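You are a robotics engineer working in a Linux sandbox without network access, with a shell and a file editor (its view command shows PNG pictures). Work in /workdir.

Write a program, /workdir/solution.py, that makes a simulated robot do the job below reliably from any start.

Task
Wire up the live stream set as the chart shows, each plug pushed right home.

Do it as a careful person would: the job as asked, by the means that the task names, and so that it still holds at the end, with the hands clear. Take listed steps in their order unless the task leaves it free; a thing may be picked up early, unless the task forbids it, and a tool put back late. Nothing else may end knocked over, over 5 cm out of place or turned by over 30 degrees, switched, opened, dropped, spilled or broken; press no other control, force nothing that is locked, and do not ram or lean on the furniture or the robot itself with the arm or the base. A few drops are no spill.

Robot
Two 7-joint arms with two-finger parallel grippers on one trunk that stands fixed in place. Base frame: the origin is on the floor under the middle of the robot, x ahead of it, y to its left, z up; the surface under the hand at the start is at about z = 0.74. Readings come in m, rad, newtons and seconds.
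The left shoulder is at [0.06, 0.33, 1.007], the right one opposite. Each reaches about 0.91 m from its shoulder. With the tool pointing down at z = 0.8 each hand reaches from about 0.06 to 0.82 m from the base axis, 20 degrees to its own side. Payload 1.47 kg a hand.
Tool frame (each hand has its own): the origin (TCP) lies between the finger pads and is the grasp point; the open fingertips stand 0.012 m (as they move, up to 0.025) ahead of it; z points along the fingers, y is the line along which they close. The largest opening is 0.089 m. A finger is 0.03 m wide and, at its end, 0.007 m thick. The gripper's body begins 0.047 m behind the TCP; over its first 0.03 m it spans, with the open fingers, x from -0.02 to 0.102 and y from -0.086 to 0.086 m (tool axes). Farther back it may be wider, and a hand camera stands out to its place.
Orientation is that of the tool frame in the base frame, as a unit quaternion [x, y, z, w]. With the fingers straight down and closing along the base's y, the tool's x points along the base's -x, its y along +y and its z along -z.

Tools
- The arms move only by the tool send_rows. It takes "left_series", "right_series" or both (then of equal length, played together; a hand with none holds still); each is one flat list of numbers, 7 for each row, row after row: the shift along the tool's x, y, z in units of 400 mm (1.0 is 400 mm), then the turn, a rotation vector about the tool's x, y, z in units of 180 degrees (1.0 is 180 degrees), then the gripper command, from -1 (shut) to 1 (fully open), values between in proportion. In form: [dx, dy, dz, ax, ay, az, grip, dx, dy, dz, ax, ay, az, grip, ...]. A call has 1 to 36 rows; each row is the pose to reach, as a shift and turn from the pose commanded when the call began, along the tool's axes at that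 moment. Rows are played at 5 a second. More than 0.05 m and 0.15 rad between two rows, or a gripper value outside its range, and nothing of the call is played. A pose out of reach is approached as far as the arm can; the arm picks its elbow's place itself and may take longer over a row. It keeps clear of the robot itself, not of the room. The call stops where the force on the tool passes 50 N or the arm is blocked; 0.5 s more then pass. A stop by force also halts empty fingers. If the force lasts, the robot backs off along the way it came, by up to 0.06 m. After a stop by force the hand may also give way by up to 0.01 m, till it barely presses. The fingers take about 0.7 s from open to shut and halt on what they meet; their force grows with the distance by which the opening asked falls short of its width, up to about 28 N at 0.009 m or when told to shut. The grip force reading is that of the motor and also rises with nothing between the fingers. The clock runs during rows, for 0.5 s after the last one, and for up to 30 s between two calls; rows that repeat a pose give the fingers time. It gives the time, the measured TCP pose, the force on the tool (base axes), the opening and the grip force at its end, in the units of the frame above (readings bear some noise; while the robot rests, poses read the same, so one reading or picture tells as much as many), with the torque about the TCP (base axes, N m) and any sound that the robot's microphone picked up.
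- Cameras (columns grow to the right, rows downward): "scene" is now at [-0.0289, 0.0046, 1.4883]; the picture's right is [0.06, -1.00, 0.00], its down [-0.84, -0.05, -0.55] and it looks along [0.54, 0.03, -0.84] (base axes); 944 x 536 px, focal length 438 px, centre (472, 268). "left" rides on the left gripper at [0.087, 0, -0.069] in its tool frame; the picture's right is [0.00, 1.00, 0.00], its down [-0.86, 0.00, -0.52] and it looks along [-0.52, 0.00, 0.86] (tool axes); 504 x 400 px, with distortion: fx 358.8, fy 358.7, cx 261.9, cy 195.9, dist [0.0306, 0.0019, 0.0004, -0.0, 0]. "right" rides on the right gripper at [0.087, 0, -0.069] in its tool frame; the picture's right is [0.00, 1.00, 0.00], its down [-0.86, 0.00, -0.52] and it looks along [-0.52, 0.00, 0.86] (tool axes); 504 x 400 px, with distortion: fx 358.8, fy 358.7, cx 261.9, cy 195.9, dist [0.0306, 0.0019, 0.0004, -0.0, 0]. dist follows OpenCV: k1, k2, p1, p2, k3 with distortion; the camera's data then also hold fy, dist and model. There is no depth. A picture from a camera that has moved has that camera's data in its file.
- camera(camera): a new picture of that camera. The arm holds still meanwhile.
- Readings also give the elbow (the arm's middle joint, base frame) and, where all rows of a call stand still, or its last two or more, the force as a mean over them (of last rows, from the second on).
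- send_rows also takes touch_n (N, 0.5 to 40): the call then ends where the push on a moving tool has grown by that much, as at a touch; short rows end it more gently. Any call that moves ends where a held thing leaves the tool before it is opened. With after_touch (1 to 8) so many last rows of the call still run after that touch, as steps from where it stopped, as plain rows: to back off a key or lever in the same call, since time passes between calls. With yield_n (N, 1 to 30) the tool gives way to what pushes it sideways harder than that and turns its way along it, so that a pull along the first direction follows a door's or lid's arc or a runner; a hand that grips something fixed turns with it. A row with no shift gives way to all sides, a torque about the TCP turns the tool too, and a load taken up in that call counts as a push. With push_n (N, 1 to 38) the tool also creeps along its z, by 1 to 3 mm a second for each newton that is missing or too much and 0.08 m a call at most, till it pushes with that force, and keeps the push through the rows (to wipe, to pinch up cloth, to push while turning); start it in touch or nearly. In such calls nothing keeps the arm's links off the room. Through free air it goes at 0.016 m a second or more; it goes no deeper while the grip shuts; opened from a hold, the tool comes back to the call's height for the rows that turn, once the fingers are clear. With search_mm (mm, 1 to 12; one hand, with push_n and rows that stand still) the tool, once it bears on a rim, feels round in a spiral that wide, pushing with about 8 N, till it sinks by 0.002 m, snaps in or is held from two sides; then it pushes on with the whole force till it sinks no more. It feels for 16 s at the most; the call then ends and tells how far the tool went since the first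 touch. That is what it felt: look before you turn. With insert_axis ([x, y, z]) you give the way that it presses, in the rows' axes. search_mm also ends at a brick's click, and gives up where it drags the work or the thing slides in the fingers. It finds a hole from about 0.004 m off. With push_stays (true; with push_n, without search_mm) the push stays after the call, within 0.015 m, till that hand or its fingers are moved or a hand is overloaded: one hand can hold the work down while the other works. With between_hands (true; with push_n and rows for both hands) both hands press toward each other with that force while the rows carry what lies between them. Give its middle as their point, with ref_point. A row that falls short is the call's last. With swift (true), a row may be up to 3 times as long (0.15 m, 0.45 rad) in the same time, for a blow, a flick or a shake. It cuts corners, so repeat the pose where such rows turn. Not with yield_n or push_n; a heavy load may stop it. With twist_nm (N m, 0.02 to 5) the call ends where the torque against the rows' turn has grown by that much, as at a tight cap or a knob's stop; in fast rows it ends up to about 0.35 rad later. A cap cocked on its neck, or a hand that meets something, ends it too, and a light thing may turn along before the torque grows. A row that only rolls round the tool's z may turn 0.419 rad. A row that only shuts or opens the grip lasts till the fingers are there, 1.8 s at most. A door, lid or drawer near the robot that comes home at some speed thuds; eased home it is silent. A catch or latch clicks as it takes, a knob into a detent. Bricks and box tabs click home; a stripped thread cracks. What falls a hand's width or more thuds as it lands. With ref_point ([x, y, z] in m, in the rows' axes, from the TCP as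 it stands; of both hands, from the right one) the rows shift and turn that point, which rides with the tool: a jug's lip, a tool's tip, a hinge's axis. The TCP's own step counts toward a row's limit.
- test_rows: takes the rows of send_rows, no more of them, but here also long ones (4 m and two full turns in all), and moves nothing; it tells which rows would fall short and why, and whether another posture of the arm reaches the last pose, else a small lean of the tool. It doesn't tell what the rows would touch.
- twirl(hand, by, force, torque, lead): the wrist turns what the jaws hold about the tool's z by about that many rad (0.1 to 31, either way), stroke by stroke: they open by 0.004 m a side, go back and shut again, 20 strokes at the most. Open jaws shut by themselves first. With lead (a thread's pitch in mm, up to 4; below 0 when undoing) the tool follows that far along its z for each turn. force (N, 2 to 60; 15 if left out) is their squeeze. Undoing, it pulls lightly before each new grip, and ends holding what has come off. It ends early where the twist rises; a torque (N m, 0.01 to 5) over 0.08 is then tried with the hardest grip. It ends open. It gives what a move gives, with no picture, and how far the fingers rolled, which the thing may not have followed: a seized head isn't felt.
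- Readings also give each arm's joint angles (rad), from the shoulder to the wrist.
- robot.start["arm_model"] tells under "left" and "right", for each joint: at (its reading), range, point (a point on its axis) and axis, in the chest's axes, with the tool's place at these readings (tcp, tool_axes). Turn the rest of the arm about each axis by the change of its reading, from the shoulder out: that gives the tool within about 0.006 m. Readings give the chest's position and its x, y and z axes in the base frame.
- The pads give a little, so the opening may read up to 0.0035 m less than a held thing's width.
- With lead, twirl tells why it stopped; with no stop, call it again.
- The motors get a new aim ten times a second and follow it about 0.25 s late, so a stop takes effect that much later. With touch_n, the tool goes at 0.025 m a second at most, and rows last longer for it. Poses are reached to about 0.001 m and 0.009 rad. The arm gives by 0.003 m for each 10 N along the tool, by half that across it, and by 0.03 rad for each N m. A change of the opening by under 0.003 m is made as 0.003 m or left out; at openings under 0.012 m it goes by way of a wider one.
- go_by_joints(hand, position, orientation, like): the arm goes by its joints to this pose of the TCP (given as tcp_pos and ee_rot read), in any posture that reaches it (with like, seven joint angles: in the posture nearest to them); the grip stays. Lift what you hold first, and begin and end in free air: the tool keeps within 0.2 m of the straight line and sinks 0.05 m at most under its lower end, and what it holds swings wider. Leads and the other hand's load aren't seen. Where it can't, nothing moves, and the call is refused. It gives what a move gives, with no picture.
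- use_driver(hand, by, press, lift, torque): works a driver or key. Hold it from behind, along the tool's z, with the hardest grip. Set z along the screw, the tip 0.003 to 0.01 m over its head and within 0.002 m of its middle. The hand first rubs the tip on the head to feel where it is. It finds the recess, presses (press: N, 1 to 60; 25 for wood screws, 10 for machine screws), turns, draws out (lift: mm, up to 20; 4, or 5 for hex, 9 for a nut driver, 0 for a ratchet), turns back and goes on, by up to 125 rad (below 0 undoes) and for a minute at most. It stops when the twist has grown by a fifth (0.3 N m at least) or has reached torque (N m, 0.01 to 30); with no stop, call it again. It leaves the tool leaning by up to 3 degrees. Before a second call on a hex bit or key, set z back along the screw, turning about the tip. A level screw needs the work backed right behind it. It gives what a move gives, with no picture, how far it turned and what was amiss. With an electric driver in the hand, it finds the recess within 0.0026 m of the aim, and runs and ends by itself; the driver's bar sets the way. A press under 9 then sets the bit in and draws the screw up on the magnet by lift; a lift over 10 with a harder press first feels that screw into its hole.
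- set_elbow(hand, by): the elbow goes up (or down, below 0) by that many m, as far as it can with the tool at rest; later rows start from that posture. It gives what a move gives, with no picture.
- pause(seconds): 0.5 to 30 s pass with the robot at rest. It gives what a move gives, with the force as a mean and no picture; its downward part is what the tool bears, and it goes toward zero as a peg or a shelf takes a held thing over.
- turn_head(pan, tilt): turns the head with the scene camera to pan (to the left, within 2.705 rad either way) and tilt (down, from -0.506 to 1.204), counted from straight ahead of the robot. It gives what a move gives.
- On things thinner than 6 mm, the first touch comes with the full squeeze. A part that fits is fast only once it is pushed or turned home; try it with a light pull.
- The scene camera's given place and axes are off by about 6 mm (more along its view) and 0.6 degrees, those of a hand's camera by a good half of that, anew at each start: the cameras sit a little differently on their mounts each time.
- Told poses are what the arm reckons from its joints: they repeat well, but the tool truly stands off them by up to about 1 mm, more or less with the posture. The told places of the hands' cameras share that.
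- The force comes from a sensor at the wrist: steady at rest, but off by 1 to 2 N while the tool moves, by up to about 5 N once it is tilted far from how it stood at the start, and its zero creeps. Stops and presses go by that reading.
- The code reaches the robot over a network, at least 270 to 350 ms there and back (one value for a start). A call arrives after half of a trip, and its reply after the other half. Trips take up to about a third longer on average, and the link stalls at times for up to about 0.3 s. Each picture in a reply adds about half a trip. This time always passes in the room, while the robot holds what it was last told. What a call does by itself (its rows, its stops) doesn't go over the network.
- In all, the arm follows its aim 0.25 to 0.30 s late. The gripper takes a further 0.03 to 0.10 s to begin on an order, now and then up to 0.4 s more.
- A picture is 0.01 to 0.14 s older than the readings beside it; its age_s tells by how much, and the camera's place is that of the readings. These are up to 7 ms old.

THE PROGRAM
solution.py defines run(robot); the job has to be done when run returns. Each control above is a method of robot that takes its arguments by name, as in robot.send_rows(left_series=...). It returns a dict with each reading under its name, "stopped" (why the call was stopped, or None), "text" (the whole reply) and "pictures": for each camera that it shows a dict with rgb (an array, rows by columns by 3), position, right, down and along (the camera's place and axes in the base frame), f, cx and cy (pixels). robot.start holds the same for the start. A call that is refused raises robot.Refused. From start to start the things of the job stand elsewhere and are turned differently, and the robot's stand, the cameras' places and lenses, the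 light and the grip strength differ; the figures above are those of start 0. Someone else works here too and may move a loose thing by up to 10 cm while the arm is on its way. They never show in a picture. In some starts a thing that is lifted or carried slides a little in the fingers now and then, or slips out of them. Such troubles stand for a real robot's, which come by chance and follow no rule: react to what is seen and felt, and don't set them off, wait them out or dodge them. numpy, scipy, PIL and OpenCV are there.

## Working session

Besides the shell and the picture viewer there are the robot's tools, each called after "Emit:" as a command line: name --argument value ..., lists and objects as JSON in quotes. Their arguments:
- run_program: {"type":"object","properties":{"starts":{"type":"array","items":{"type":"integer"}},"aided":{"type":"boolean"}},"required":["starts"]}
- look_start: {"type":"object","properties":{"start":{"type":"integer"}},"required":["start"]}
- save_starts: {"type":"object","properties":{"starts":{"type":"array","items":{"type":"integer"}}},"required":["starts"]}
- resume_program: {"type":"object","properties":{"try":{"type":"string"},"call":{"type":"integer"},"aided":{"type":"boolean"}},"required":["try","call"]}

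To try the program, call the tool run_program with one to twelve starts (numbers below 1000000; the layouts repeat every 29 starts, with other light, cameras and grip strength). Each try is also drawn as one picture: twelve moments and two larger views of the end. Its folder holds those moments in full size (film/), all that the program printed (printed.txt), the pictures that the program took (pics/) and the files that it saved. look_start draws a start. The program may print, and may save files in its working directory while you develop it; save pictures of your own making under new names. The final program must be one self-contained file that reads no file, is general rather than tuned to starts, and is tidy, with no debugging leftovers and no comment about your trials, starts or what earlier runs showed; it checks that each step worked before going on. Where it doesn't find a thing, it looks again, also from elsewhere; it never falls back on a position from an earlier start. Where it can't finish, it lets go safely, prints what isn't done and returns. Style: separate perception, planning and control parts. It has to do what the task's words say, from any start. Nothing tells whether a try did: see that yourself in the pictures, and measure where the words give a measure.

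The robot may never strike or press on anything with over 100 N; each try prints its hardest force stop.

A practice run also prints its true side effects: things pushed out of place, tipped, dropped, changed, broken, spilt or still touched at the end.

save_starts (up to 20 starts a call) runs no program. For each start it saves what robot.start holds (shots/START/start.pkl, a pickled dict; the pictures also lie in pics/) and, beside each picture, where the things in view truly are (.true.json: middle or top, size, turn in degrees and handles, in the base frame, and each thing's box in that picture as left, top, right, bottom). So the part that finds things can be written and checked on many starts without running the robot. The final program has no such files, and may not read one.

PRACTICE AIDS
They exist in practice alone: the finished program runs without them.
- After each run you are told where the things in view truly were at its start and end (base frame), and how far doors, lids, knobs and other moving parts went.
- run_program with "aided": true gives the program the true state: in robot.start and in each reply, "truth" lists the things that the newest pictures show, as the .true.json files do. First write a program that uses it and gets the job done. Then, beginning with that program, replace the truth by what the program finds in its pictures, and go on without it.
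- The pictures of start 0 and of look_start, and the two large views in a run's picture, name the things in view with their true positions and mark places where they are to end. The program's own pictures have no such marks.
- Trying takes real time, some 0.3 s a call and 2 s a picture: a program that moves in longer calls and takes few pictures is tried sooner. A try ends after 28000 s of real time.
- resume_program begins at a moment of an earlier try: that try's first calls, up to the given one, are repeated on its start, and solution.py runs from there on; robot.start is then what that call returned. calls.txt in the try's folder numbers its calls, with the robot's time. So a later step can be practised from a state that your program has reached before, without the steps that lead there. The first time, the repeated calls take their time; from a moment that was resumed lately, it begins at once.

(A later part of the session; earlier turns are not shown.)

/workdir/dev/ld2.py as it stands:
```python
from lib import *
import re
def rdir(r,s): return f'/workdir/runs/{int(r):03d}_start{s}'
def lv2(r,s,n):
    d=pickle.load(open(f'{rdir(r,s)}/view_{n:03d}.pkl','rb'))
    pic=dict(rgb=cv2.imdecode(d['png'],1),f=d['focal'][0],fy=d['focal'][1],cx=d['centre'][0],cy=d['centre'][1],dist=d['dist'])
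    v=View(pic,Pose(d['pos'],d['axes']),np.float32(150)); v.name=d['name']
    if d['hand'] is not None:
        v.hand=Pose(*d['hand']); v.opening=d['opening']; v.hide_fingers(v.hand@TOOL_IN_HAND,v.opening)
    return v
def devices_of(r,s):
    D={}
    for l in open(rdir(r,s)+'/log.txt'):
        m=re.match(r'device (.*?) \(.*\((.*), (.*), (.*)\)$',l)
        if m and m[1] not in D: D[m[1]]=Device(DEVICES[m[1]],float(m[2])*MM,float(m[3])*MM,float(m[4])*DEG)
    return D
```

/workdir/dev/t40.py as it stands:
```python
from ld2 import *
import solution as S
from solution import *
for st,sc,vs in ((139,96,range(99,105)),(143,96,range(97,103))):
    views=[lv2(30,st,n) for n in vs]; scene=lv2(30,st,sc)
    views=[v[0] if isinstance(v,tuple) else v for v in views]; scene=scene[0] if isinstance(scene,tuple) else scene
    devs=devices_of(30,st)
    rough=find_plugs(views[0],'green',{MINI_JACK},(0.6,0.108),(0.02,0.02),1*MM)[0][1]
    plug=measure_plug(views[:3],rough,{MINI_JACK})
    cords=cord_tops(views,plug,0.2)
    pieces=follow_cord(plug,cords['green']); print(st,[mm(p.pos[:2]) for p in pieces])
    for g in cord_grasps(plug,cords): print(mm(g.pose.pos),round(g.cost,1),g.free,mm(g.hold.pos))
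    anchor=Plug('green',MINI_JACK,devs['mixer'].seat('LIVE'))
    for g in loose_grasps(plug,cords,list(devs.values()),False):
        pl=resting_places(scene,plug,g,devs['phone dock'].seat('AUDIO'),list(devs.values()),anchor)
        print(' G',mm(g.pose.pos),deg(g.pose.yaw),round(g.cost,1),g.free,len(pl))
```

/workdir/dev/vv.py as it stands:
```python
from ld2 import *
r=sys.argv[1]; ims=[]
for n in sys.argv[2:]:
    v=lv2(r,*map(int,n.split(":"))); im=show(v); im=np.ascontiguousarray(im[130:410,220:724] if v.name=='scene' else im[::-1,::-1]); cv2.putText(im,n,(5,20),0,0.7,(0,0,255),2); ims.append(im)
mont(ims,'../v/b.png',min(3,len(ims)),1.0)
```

```bash
cd /workdir/dev && python3 t40.py && python3 vv.py 30 139:96 139:99 139:102 143:96 && ls ../runs | tail -8
```

```text
139 [[561.9, 104.1], [552.7, 103.0], [544.9, 102.5], [516.0, 100.0], [506.7, 100.3], [498.4, 100.5], [489.4, 101.2], [480.8, 102.7], [472.2, 104.9], [463.8, 108.0], [455.9, 111.5], [447.1, 115.3], [441.3, 120.3], [434.9, 126.6], [429.3, 133.4], [425.8, 140.6], [424.0, 148.7], [423.3, 157.0], [423.9, 165.4], [425.5, 173.7]]
[552.6, 104.7, 765.5] inf False [56.9, 0.0, -19.0]
[544.8, 104.1, 765.5] inf False [64.7, 0.0, -19.0]
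[516.1, 98.4, 765.5] inf False [93.7, 0.0, -19.0]
[506.6, 98.7, 765.5] inf False [103.1, 0.0, -19.0]
[498.4, 98.8, 765.5] inf False [111.3, 0.0, -19.0]
[489.2, 99.6, 765.5] inf False [120.4, 0.0, -19.0]
[480.5, 101.1, 765.5] inf False [129.1, 0.0, -19.0]
[471.7, 103.3, 765.5] inf False [138.0, 0.0, -19.0]
[463.2, 106.4, 765.5] inf False [146.9, 0.0, -19.0]
[456.5, 113.0, 765.5] inf False [155.6, 0.0, -19.0]
[448.0, 116.8, 765.5] inf False [165.1, 0.0, -19.0]
[442.4, 121.6, 765.5] inf False [172.8, 0.0, -19.0]
[434.9, 126.6, 765.5] 28.0 True [181.7, 0.0, -19.0]
[429.3, 133.4, 765.5] 29.5 True [190.5, 0.0, -19.0]
[425.8, 140.6, 765.5] 30.8 True [198.6, 0.0, -19.0]
[424.0, 148.7, 765.5] 32.2 True [206.9, 0.0, -19.0]
[423.3, 157.0, 765.5] 33.6 True [215.2, 0.0, -19.0]
[423.9, 165.4, 765.5] 35.0 True [223.6, 0.0, -19.0]
[425.5, 173.7, 765.5] 36.4 True [232.1, 0.0, -19.0]
 G [434.9, 126.6, 765.5] -47.5 28.0 True 0
 G [429.3, 133.4, 765.5] -57.0 29.5 True 0
 G [425.8, 140.6, 765.5] -70.8 30.8 True 0
 G [434.9, 126.6, 765.5] 132.5 32.0 True 0
 G [424.0, 148.7, 765.5] -81.3 32.2 True 0
 G [429.3, 133.4, 765.5] 123.0 33.5 True 0
 G [423.3, 157.0, 765.5] -89.7 33.6 True 0
 G [425.8, 140.6, 765.5] 109.2 34.8 True 0
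 G [424.0, 148.7, 765.5] 98.7 36.2 True 0
 G [425.5, 173.7, 765.5] -106.0 36.4 True 0
 G [423.3, 157.0, 765.5] 90.3 37.6 True 0
 G [425.5, 173.7, 765.5] 74.0 40.4 True 0
143 [[566.8, 103.7], [557.5, 103.9], [548.3, 103.9], [539.0, 103.8], [530.6, 103.2], [521.4, 102.5], [512.5, 102.0], [503.5, 101.8], [495.4, 101.3], [468.2, 103.2], [459.3, 104.9], [450.5, 107.0], [442.7, 110.0], [435.0, 114.0], [428.0, 118.8], [422.0, 125.1], [418.1, 131.8], [415.6, 139.5], [414.0, 147.6], [413.7, 155.8]]
[557.5, 105.5, 765.5] inf False [56.0, 0.0, -19.0]
[548.3, 105.6, 765.5] inf False [65.2, 0.0, -19.0]
[538.9, 105.4, 765.5] inf False [74.5, 0.0, -19.0]
[530.5, 104.9, 765.5] inf False [82.9, 0.0, -19.0]
[521.3, 104.1, 765.5] inf False [92.1, 0.0, -19.0]
[512.4, 103.6, 765.5] inf False [101.1, 0.0, -19.0]
[503.4, 103.5, 765.5] inf False [110.1, 0.0, -19.0]
[495.5, 102.9, 765.5] inf False [118.1, 0.0, -19.0]
[468.2, 103.2, 765.5] inf False [145.4, 0.0, -19.0]
[459.0, 103.3, 765.5] inf False [154.5, 0.0, -19.0]
[450.0, 105.4, 765.5] inf False [163.5, 0.0, -19.0]
[442.1, 108.5, 765.5] inf False [171.9, 0.0, -19.0]
[434.2, 112.6, 765.5] inf False [180.6, 0.0, -19.0]
[427.1, 117.9, 765.5] 30.5 True [189.1, 0.0, -19.0]
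[422.0, 125.1, 765.5] 30.7 True [197.8, 0.0, -19.0]
[418.1, 131.8, 765.5] 32.0 True [205.5, 0.0, -19.0]
[415.6, 139.5, 765.5] 33.3 True [213.6, 0.0, -19.0]
[414.0, 147.6, 765.5] 34.7 True [221.9, 0.0, -19.0]
[413.7, 155.8, 765.5] 36.1 True [230.1, 0.0, -19.0]
 G [427.1, 117.9, 765.5] -40.4 30.5 True 0
 G [422.0, 125.1, 765.5] -52.8 30.7 True 0
 G [418.1, 131.8, 765.5] -66.1 32.0 True 0
 G [415.6, 139.5, 765.5] -75.5 33.3 True 0
 G [427.1, 117.9, 765.5] 139.6 34.5 True 0
 G [422.0, 125.1, 765.5] 127.2 34.7 True 0
 G [418.1, 131.8, 765.5] 113.9 36.0 True 0
 G [413.7, 155.8, 765.5] -92.7 36.1 True 0
 G [415.6, 139.5, 765.5] 104.5 37.3 True 0
 G [413.7, 155.8, 765.5] 87.3 40.1 True 0
029_start57
029_start63
030_start135
030_start136
030_start138
030_start139
030_start142
030_start143
```

View /workdir/dev/v/b.png

```text
The path /workdir/dev/v/b.png does not exist. Please provide a valid path.
```

```bash
cd /workdir/dev && cat vv.py; ls -la ../v | head; cat sum.py ins2.py seg.sh
```

```text
from ld2 import *
r=sys.argv[1]; ims=[]
for n in sys.argv[2:]:
    v=lv2(r,*map(int,n.split(":"))); im=show(v); im=np.ascontiguousarray(im[130:410,220:724] if v.name=='scene' else im[::-1,::-1]); cv2.putText(im,n,(5,20),0,0.7,(0,0,255),2); ims.append(im)
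mont(ims,'../v/b.png',min(3,len(ims)),1.0)
total 14188
drwxr-xr-x  2 agent agent    4096 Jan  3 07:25 .
drwxr-xr-x 15 agent agent    4096 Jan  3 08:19 ..
-rw-r--r--  1 agent agent  120606 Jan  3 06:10 a.png
-rw-r--r--  1 agent agent 1104597 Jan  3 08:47 b.png
-rw-r--r--  1 agent agent 3774980 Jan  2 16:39 m0.png
-rw-r--r--  1 agent agent 3602693 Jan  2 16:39 m1.png
-rw-r--r--  1 agent agent 3540593 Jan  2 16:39 m2.png
-rw-r--r--  1 agent agent 2365353 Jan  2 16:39 m3.png
import sys,glob,re
import numpy as np
for d in sorted(glob.glob(f'/workdir/runs/{int(sys.argv[1]):03d}_*')):
    L=open(d+'/log.txt').read().splitlines()
    print('==',d.split('/')[-1],open(d+'/printed.txt').read().strip())
    first={};last={};insp={};link=None;snaps=0
    for i,l in enumerate(L):
        if l.startswith('SETBACK') or l.startswith('  hold '): print('   ',i,l[:110])
        if "'heard'" in l and 'snap' in l: snaps+=1
        for w in ('thud','crack','leant','left the','slid','slip'):
            if w in l and l.startswith('      .'): print('   !',i,l[:30],l[l.index('[(')-1:][:200])
        m=re.match(r'device (.*?) \(.*\((.*), (.*), (.*)\)$',l)
        if m: first.setdefault(m[1],np.array(m.groups()[1:],float))
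        m=re.match(r'inspect (.* to (microphone|mixer|charger|phone dock|ring light) \w+) .*\(.*\((.*), (.*), (.*)\)$',l)
        if m: last[m[2]]=np.array(m.groups()[2:],float); link=m[1]; insp[link]=L[i+1].split()[2:4]
    print('    snaps',snaps,'gaps',[ (-float(v[1].strip('[,'))) for v in insp.values()],'minfit',min(float(v[0]) for v in insp.values()))
    print('    moved',{k[:3]:(round(float(np.hypot(*(last[k]-first[k])[:2]))),round(float((last[k]-first[k])[2]),1)) for k in last})
import sys,glob,re
pat=sys.argv[1]
for run in sys.argv[2:]:
  for d in sorted(glob.glob(f'/workdir/runs/{int(run):03d}_*')):
    L=open(d+'/log.txt').read().splitlines(); link=None; F=None; out=[]; prev=False
    for l in L:
        m=re.match(r'      \. .* F \[(\S+), (\S+), (\S+)\]',l)
        if m: F='%.0f,%.0f,%.0f'%(-float(m[1]),float(m[2]),float(m[3]))
        if l.startswith('NEXT'): link=l[5:].replace('lead to ','')
        m=re.match(r'  touch (\[.*?\]) depth (\S+) at (.*)',l)
        if m: out.append(f"{d.split('_start')[-1]:>4} {link:24} {'' if m[1]=='[0.0, 0.0]' else m[1]} {m[3]} |")
        if not out: continue
        if l.startswith('  DOWN'): out[-1]+=' D'
        if l.startswith('  UNST'): out[-1]+=' U'
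        if l.startswith('  hold'): out[-1]+=' H'
        if l.startswith('  width') and prev: out[-1]+=' REGRIP'
        if l.startswith('inspect'): prev=True
        elif l.startswith('NEXT'): prev=False
        m=re.match(r'  watch creep (\S+) .*felt (\S+) seen (\S+) snap (\w+)',l)
        if m: out[-1]+=f" {m[3]}({F}{';'+m[1] if int(run)>26 else ''}){'*' if m[4]=='True' else ''}"
    for o in out:
        if re.search(pat,o): print(o)
#!/bin/bash
# seg.sh RUN START 'from-regex' [nth] [lines]
f=/workdir/runs/$(printf %03d $1)_start$2/log.txt
awk -v pat="$3" -v n=${4:-1} '$0 ~ pat {c++} c>=n' $f | grep -v 'rank\|  loose\|  creep\|changed\|  measure' | sed 's/^      //' | cut -c1-${W:-230} | head -${5:-80}
```

View /workdir/v/b.png

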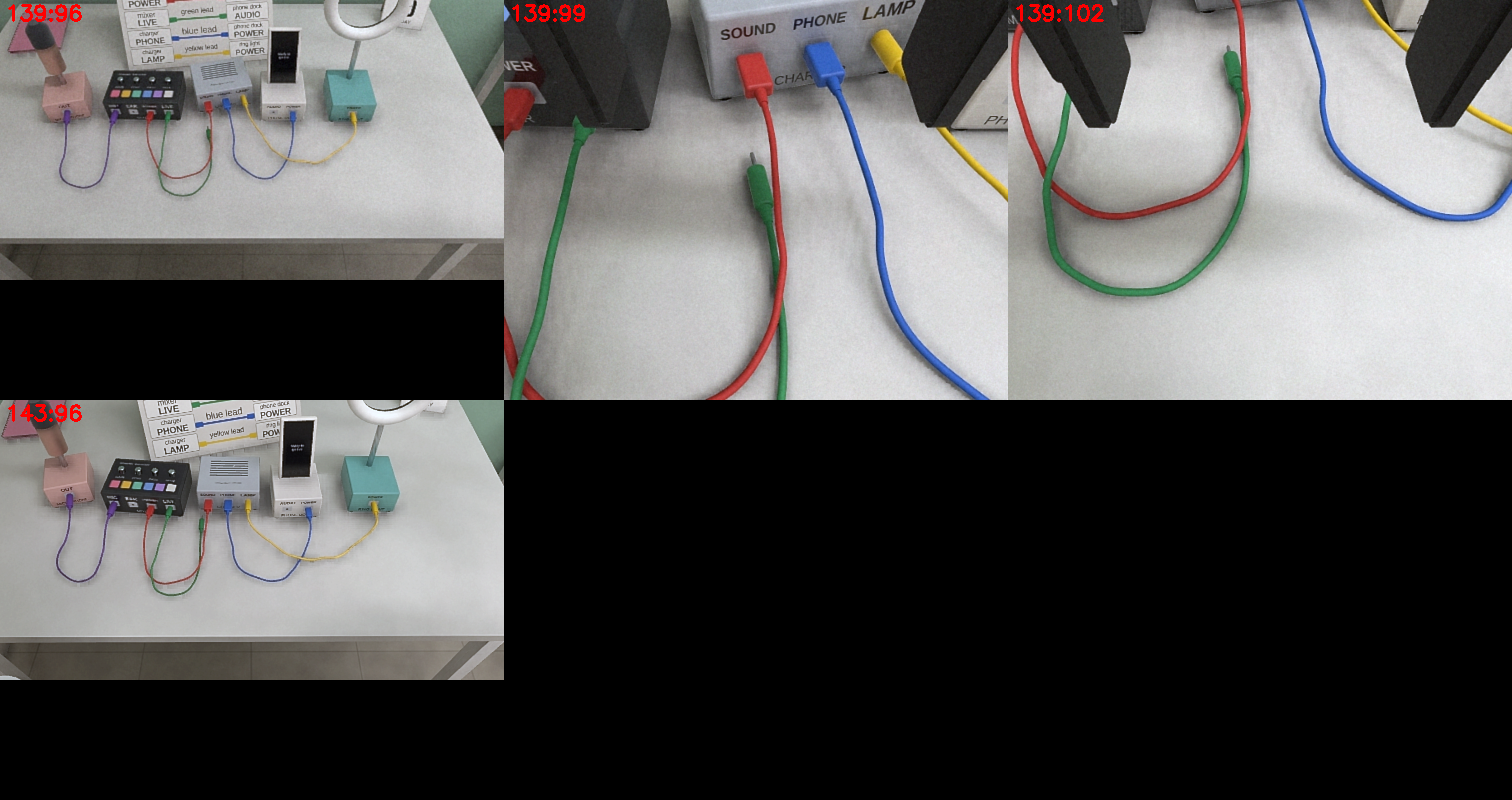

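```bash
cd /workdir && python3 dev/ins2.py ' H| U' 25 26 27 28 29 30 | cut -c1-700; W=200 dev/seg.sh 30 142 '  hold ' 1 60
```

```text
  32 green mixer LIVE          [-6.6, -0.4, -1.4] | 4.3(9,-1,2) D 2.8(8,-2,4) 1.4(10,1,7) H 2.8(13,0,6) 0.5(12,-1,3) -1.7(16,1,2)*
  63 green mixer LIVE          [-6.2, -0.5, -0.5] | 3.3(8,-0,2) D 1.8(9,0,4) 0.3(7,-1,4) H H 1.8(8,0,4) 0.8(7,-2,0) -6.4(9,-2,0) REGRIP -2.7(3,-1,1)*
 125 purple microphone OUT     [-16.3, -0.4, -0.2] | 11.3(6,-1,2) D 9.6(9,1,6) 7.9(11,0,8) 5.5(10,-0,7) H 3.8(10,2,5) 1.9(12,-1,-0)*
 133 purple microphone OUT     [-13.9, -0.6, -0.1] | 10.5(9,1,4) D 8.2(7,-0,5) 5.6(10,1,7) 4.0(12,-0,7) 1.6(9,1,7) H 1.2(11,-1,-2)*
 127 purple microphone OUT     [-15.8, -0.3, -0.2] | 11.5(8,1,3;0.9) D 11.1(10,1,6;2.0) 11.1(12,0,6;4.0) U 12.2(13,1,14;4.5) 12.3(12,-1,12;5.4) REGRIP 9.2(13,0,6;6.4) D 7.8(8,0,3;8.2) 6.5(10,1,7;10.3) U 6.2(11,1,12;10.6) 4.7(10,0,10;12.0) REGRIP -0.8(11,-0,2;12.3)*
 127 purple microphone OUT     [-18.4, -0.1, 0.1] | 11.5(6,-1,2;1.1) D 10.6(11,0,5;1.0) 10.6(12,1,8;3.0) 11.0(12,-0,7;4.2) U 11.5(20,2,19;4.1) 11.8(17,-1,15;4.3) 11.7(22,1,18;4.4) 11.7(26,0,18;4.1) REGRIP 6.0(12,0,4;4.2) 1.7(11,0,2;4.1) -0.2(10,-0,0;4.2)*
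  57 green phone dock AUDIO    [-11.7, 0.1, -0.7] | 5.5(4,1,-0;0.4) 1.7(8,2,-0;3.7) D 0.1(5,1,2;6.8) U 0.6(18,-1,16;6.9) 1.0(17,0,15;6.9) 0.5(15,0,14;9.5) 0.3(14,0,12;13.4) REGRIP 0.0(5,-0,0;15.5)*
  63 green phone dock AUDIO    [-7.4, -0.3, -0.1] | 3.7(10,-0,2;0.6) 2.1(7,2,-1;2.0) D 0.7(9,1,2;3.8) -0.6(6,1,3;6.7) U 0.3(17,-2,16;6.3) -0.0(19,-1,16;6.0) -0.2(20,0,15;6.0) 0.5(13,1,12;10.1) REGRIP -1.0(3,2,-2;12.0)*
 138 red charger SOUND        [0.0, 0.6] [-4.6, -0.1, -0.0] | 2.8(5,-0,0;0.6) 1.2(6,1,1;3.8) D 0.0(3,-1,4;8.5) H -3.2(12,1,3;9.4)*
 138 green mixer LIVE         [0.0, 0.6] [-7.5, -0.1, 0.1] | 4.0(9,2,3;2.5) 2.7(8,1,1;3.6) D 1.5(9,-0,4;5.5) -0.2(10,-0,6;5.6) -2.0(11,1,9;5.6)* REGRIP 0.1(9,1,3;6.2) -0.1(4,-0,0;7.0) -0.3(8,0,2;9.5) D -0.1(12,1,6;11.3) -0.0(12,0,8;13.3) H H 0.0(8,0,2;15.0) -0.0(9,0,3;20.2) REGRIP 0.0(9,0,4;21.8) D -0.1(12,2,7;22.9) 0.1(12,1,8;24.3) -0.1(14,1,10;27.0) H 0.2(10,3,4;29.9) 0.3(8,-1,1;33.7)
 142 red mixer POWER          [0.0, 0.6] [-4.8, -0.8, -0.2] | 3.0(8,1,1;6.1) 2.4(8,-0,2;9.0) D 1.7(9,-1,4;12.4) H
  hold red lead to mixer POWER right roll -0.0 spot [55.0, -82.5] z [-0.47 -0.81  0.34] cam [0.17 0.3  0.94] room 20.5
. r 601.4 [691.5, 46.1, 868.6] [-120.5, 69.9, -0.3] err [-0.4, -1.1, -1.2] 0.3 F [-0.2, 0.3, -0.2] w 0.0 J [-0.3, 1.0, 1.0, 1.6, 1.8, 0.1, -2.7] 
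. r 607.8 [791.3, 94.8, 840.3] [-119.2, 69.9, 0.6] err [0.3, -0.7, -0.1] 0.3 F [-0.0, 0.4, -0.3] w 0.0 J [0.2, 1.3, 0.7, 1.0, 1.2, 0.3, -2.0] 
  steady touch [-0.5, -0.0, 0.7]
. r 611.7 [792.2, 94.5, 828.4] [-119.5, 69.4, 0.3] err [-4.9, 0.8, 1.4] 0.3 F [-5.5, -0.3, 1.0] w 0.0 J [0.2, 1.3, 0.6, 0.9, 1.2, 0.3, -2.0] 
. r 613.5 [792.7, 94.3, 828.3] [-119.5, 69.3, 0.5] err [-10.3, 2.0, 3.8] 0.5 F [-9.1, -1.0, 6.3] w 0.0 J [0.2, 1.3, 0.6, 0.9, 1.2, 0.3, -2.0] 
. r 615.0 [793.2, 93.9, 828.4] [-119.0, 69.2, 1.1] err [-15.5, 3.1, 4.4] 0.7 F [-13.8, 0.3, 5.9] w 0.0 J [0.2, 1.3, 0.6, 0.9, 1.2, 0.3, -2.0] 
. r 616.3 [793.9, 93.2, 828.6] [-118.5, 69.3, 1.5] err [-19.3, 4.0, 5.6] 0.6 F [-15.8, 0.1, 9.1] w 0.0 J [0.2, 1.3, 0.6, 0.9, 1.2, 0.3, -2.0] 
. r 617.7 [794.2, 92.8, 828.6] [-118.7, 69.2, 1.5] err [-22.5, 4.2, 5.2] 0.8 F [-18.7, 3.1, 1.2] w 0.0 J [0.2, 1.3, 0.6, 0.9, 1.2, 0.3, -2.0] 
. r 619.0 [795.1, 92.1, 828.3] [-119.3, 69.2, 1.1] err [-24.0, 4.4, 8.4] 0.9 F [-19.3, -3.8, 18.3] w 0.0 J [0.2, 1.3, 0.6, 0.9, 1.2, 0.3, -2.0] 
. l 623.9 [720.8, 158.8, 796.5] [7.3, 2.8, 0.1] err [-4.3, -2.1, 1.4] 2.3 F [-4.2, 1.7, 2.8] w 14.1 J [0.1, 1.0, 0.3, 1.0, -0.2, 1.2, -2.7] [('stopped', 'stopped in row 21 (right hand): the force on t
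. l 625.1 [720.8, 158.8, 796.5] [7.3, 2.6, 0.1] err [0.0, 0.0, 0.0] 0.1 F [-3.9, 1.4, 2.4] w 14.1 J [0.1, 1.0, 0.3, 1.0, -0.2, 1.2, -2.7] 
. r 627.8 [801.4, 89.8, 852.7] [-118.4, 68.8, 2.4] err [-23.2, 6.8, 7.5] 0.7 F [-0.0, 0.1, -0.6] w 0.0 J [0.2, 1.3, 0.6, 0.9, 1.1, 0.3, -1.9] 
. r 629.2 [798.5, 92.0, 865.9] [-119.3, 69.3, 1.5] err [-24.2, 7.0, 7.5] 1.1 F [0.1, 0.2, -0.4] w 0.0 J [0.2, 1.2, 0.6, 1.0, 1.1, 0.3, -1.9] 
. r 634.1 [589.8, -137.6, 899.1] [-44.7, 0.1, 0.5] err [0.6, 0.3, -0.8] 0.5 F [-0.1, 0.3, -0.0] w 0.0 J [0.1, 0.4, 0.3, 1.8, -0.1, 1.0, -1.9] 
. l 635.9 [709.7, 159.7, 796.2] [7.5, 2.0, 0.0] err [4.1, 2.3, -0.1] 0.8 F [7.3, 0.2, -1.7] w 14.1 J [0.1, 0.9, 0.3, 1.1, -0.2, 1.1, -2.6] 
. r 640.6 [299.2, -499.7, 981.1] [-65.0, 0.1, -0.2] err [-0.6, -0.6, 1.1] 0.3 F [0.3, 0.5, 0.1] w 88.9 J [-0.4, -0.6, -0.2, 2.6, -0.1, 1.2, -2.5] 
. l 644.2 [628.8, 144.1, 783.1] [7.9, 0.7, -0.1] err [-4.6, -2.5, 0.1] 0.7 F [-0.3, 0.0, 0.5] w 14.1 J [0.0, 0.7, 0.3, 1.7, -0.3, 0.9, -2.5] 
. l 646.0 [633.9, 147.6, 768.5] [8.3, 0.2, -0.2] err [0.9, 0.2, 0.5] 0.3 F [-0.5, 0.2, 0.7] w 14.1 J [0.0, 0.7, 0.3, 1.6, -0.3, 0.8, -2.5] 
. l 647.7 [633.8, 147.5, 768.5] [8.4, 0.2, -0.2] err [0.8, 0.1, 0.5] 0.4 F [-0.5, 0.1, 0.7] w 26.0 J [0.0, 0.7, 0.3, 1.6, -0.3, 0.8, -2.5] 
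. l 649.5 [633.3, 147.7, 847.8] [8.4, 0.2, -0.2] err [0.4, 0.4, 0.8] 0.4 F [-0.6, 0.1, 0.5] w 26.0 J [0.0, 0.6, 0.4, 1.6, -0.2, 1.0, -2.5] 
SETBACK ['red lead to mixer POWER'] the push was stopped
. l 651.4 [633.5, 147.2, 847.4] [8.4, -0.0, 0.3] err [0.1, -0.5, -0.4] 0.3 F [-0.5, 0.1, 0.6] w 88.9 J [0.0, 0.6, 0.4, 1.6, -0.2, 1.0, -2.5] 
. l 664.8 [360.1, 149.0, 997.1] [8.4, -0.1, -0.2] err [0.3, 1.3, -0.7] 0.3 F [-0.5, 0.1, 0.6] w 88.9 J [0.1, -0.5, 0.4, 2.4, 0.2, 1.2, -2.6] 
. l 668.2 [300.4, 502.5, 978.2] [64.9, 0.2, -0.3] err [2.4, 0.7, -1.8] 0.4 F [-0.3, 0.3, 0.6] w 88.9 J [-0.5, -0.6, -0.1, 2.6, -0.1, 1.2, -2.6] 
view 90 scene
. l 672.9 [624.9, 174.5, 855.6] [4.0, -0.2, 0.3] err [-0.3, -1.7, -1.4] 0.4 F [-0.4, 0.1, 0.7] w 88.9 J [0.0, 0.5, 0.3, 1.7, -0.2, 1.0, -2.7] 
view 91 left
device mixer (734.8, 184.0, 8.1) (698.2, 170.4, 10.8)
NEXT red lead to mixer POWER
. l 676.1 [601.8, 148.6, 861.4] [-0.1, 0.2, -0.1] err [-0.2, 0.6, 0.4] 0.3 F [-0.4, -0.0, 0.8] w 88.9 J [0.1, 0.5, 0.3, 1.8, -0.2, 0.9, -2.7] 
view 92 left
. l 678.8 [669.9, 193.4, 851.7] [0.0, 0.0, -0.1] err [-0.1, 0.4, 0.7] 0.1 F [-0.5, -0.1, 0.6] w 88.9 J [0.0, 0.7, 0.3, 1.5, -0.2, 1.0, -2.8] 
view 93 left
. l 681.5 [669.8, 102.3, 850.0] [0.0, 0.0, 0.1] err [-0.2, -0.7, -1.0] 0.1 F [-0.4, 0.0, 0.7] w 88.9 J [0.2, 0.8, 0.3, 1.3, -0.2, 1.1, -2.7] 
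view 94 left
  examined ('USB-C', [639.2, 148.5, 744.8], 9.4, 'rough off', [0.8, -0.5, 0.0])
test left [689.3, 146.3, 794.3] [10.8, -3.4, 0.0] every row is in reach
  grasp red lead to mixer POWER left firm cost 1.0 open 24.0 angles [9.4, -0.0, 0.0] hold [20.0, -0.0, -21.7] place None
. l 685.4 [632.9, 147.9, 791.1] [9.4, -0.1, 0.1] err [-0.0, 0.5, -0.4] 0.2 F [-0.5, -0.0, 0.7] w 23.5 J [0.1, 0.7, 0.3, 1.7, -0.2, 0.9, -2.5] 
. l 687.7 [633.2, 147.7, 767.4] [9.4, -0.1, 0.1] err [0.2, 0.2, 0.9] 0.2 F [-0.4, -0.0, 0.6] w 23.5 J [0.1, 0.7, 0.2, 1.7, -0.2, 0.8, -2.5] 
. l 689.5 [633.1, 147.6, 767.3] [9.4, 0.0, -0.5] err [0.1, 0.2, 0.8] 0.5 F [-0.3, 0.1, 0.7] w 14.1 J [0.1, 0.7, 0.2, 1.7, -0.2, 0.8, -2.5] 
  width 14.1 z 0.8
view 95 left
  held 0.58 [0.3, -0.1, -0.0] [0.0, -0.0, -0.4]
. l 692.4 [647.9, 189.5, 847.7] [11.0, 0.3, -0.2] err [0.4, 0.1, 0.7] 0.3 F [-0.2, 0.1, 0.4] w 14.1 J [0.0, 0.6, 0.3, 1.6, -0.2, 1.0, -2.6] 
view 96 left
  sight (698.2, 170.4, 10.8) (698.5, 170.9, 10.9)
  held 0.63 [-0.6, 0.1, -0.0] [0.0, 0.8, -0.1]
. l 695.9 [671.7, 143.4, 796.9] [11.5, -0.3, 0.2] err [0.8, 0.1, -0.2] 0.4 F [-0.5, 0.2, 0.4] w 14.1 J [0.1, 0.8, 0.3, 1.4, -0.2, 1.0, -2.5] 
view 97 left
  held 0.67 [-0.4, -0.3, -0.0] [0.0, 0.1, -0.2]
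  touch [0.0, 0.6] depth -0.6 at [-6.6, -0.1, -0.0]
. l 703.9 [679.6, 144.4, 796.5] [11.4, 0.6, 0.1] err [-3.2, -1.7, 0.3] 0.3 F [-7.7, 1.0, 2.4] w 14.1 J [0.1, 0.8, 0.3, 1.4, -0.2, 1.0, -2.5] 
view 98 left
  gap fit 0.6 [-4.0, -0.9, -0.1] [0.9, 0.4, -0.3]
  watch creep 12.5 (698.6, 171.0, 10.9) felt 3.6 seen 4.0 snap False
. l 710.5 [682.2, 144.5, 796.7] [11.2, 0.8, -0.1] err [-5.2, -3.0, -0.2] 0.5 F [-9.7, -0.2, 1.7] w 14.1 J [0.1, 0.8, 0.3, 1.3, -0.2, 1.0, -2.5] 
view 99 left
  gap fit 0.55 [-3.0, -1.0, -0.1] [0.8, 1.2, -0.4]
```

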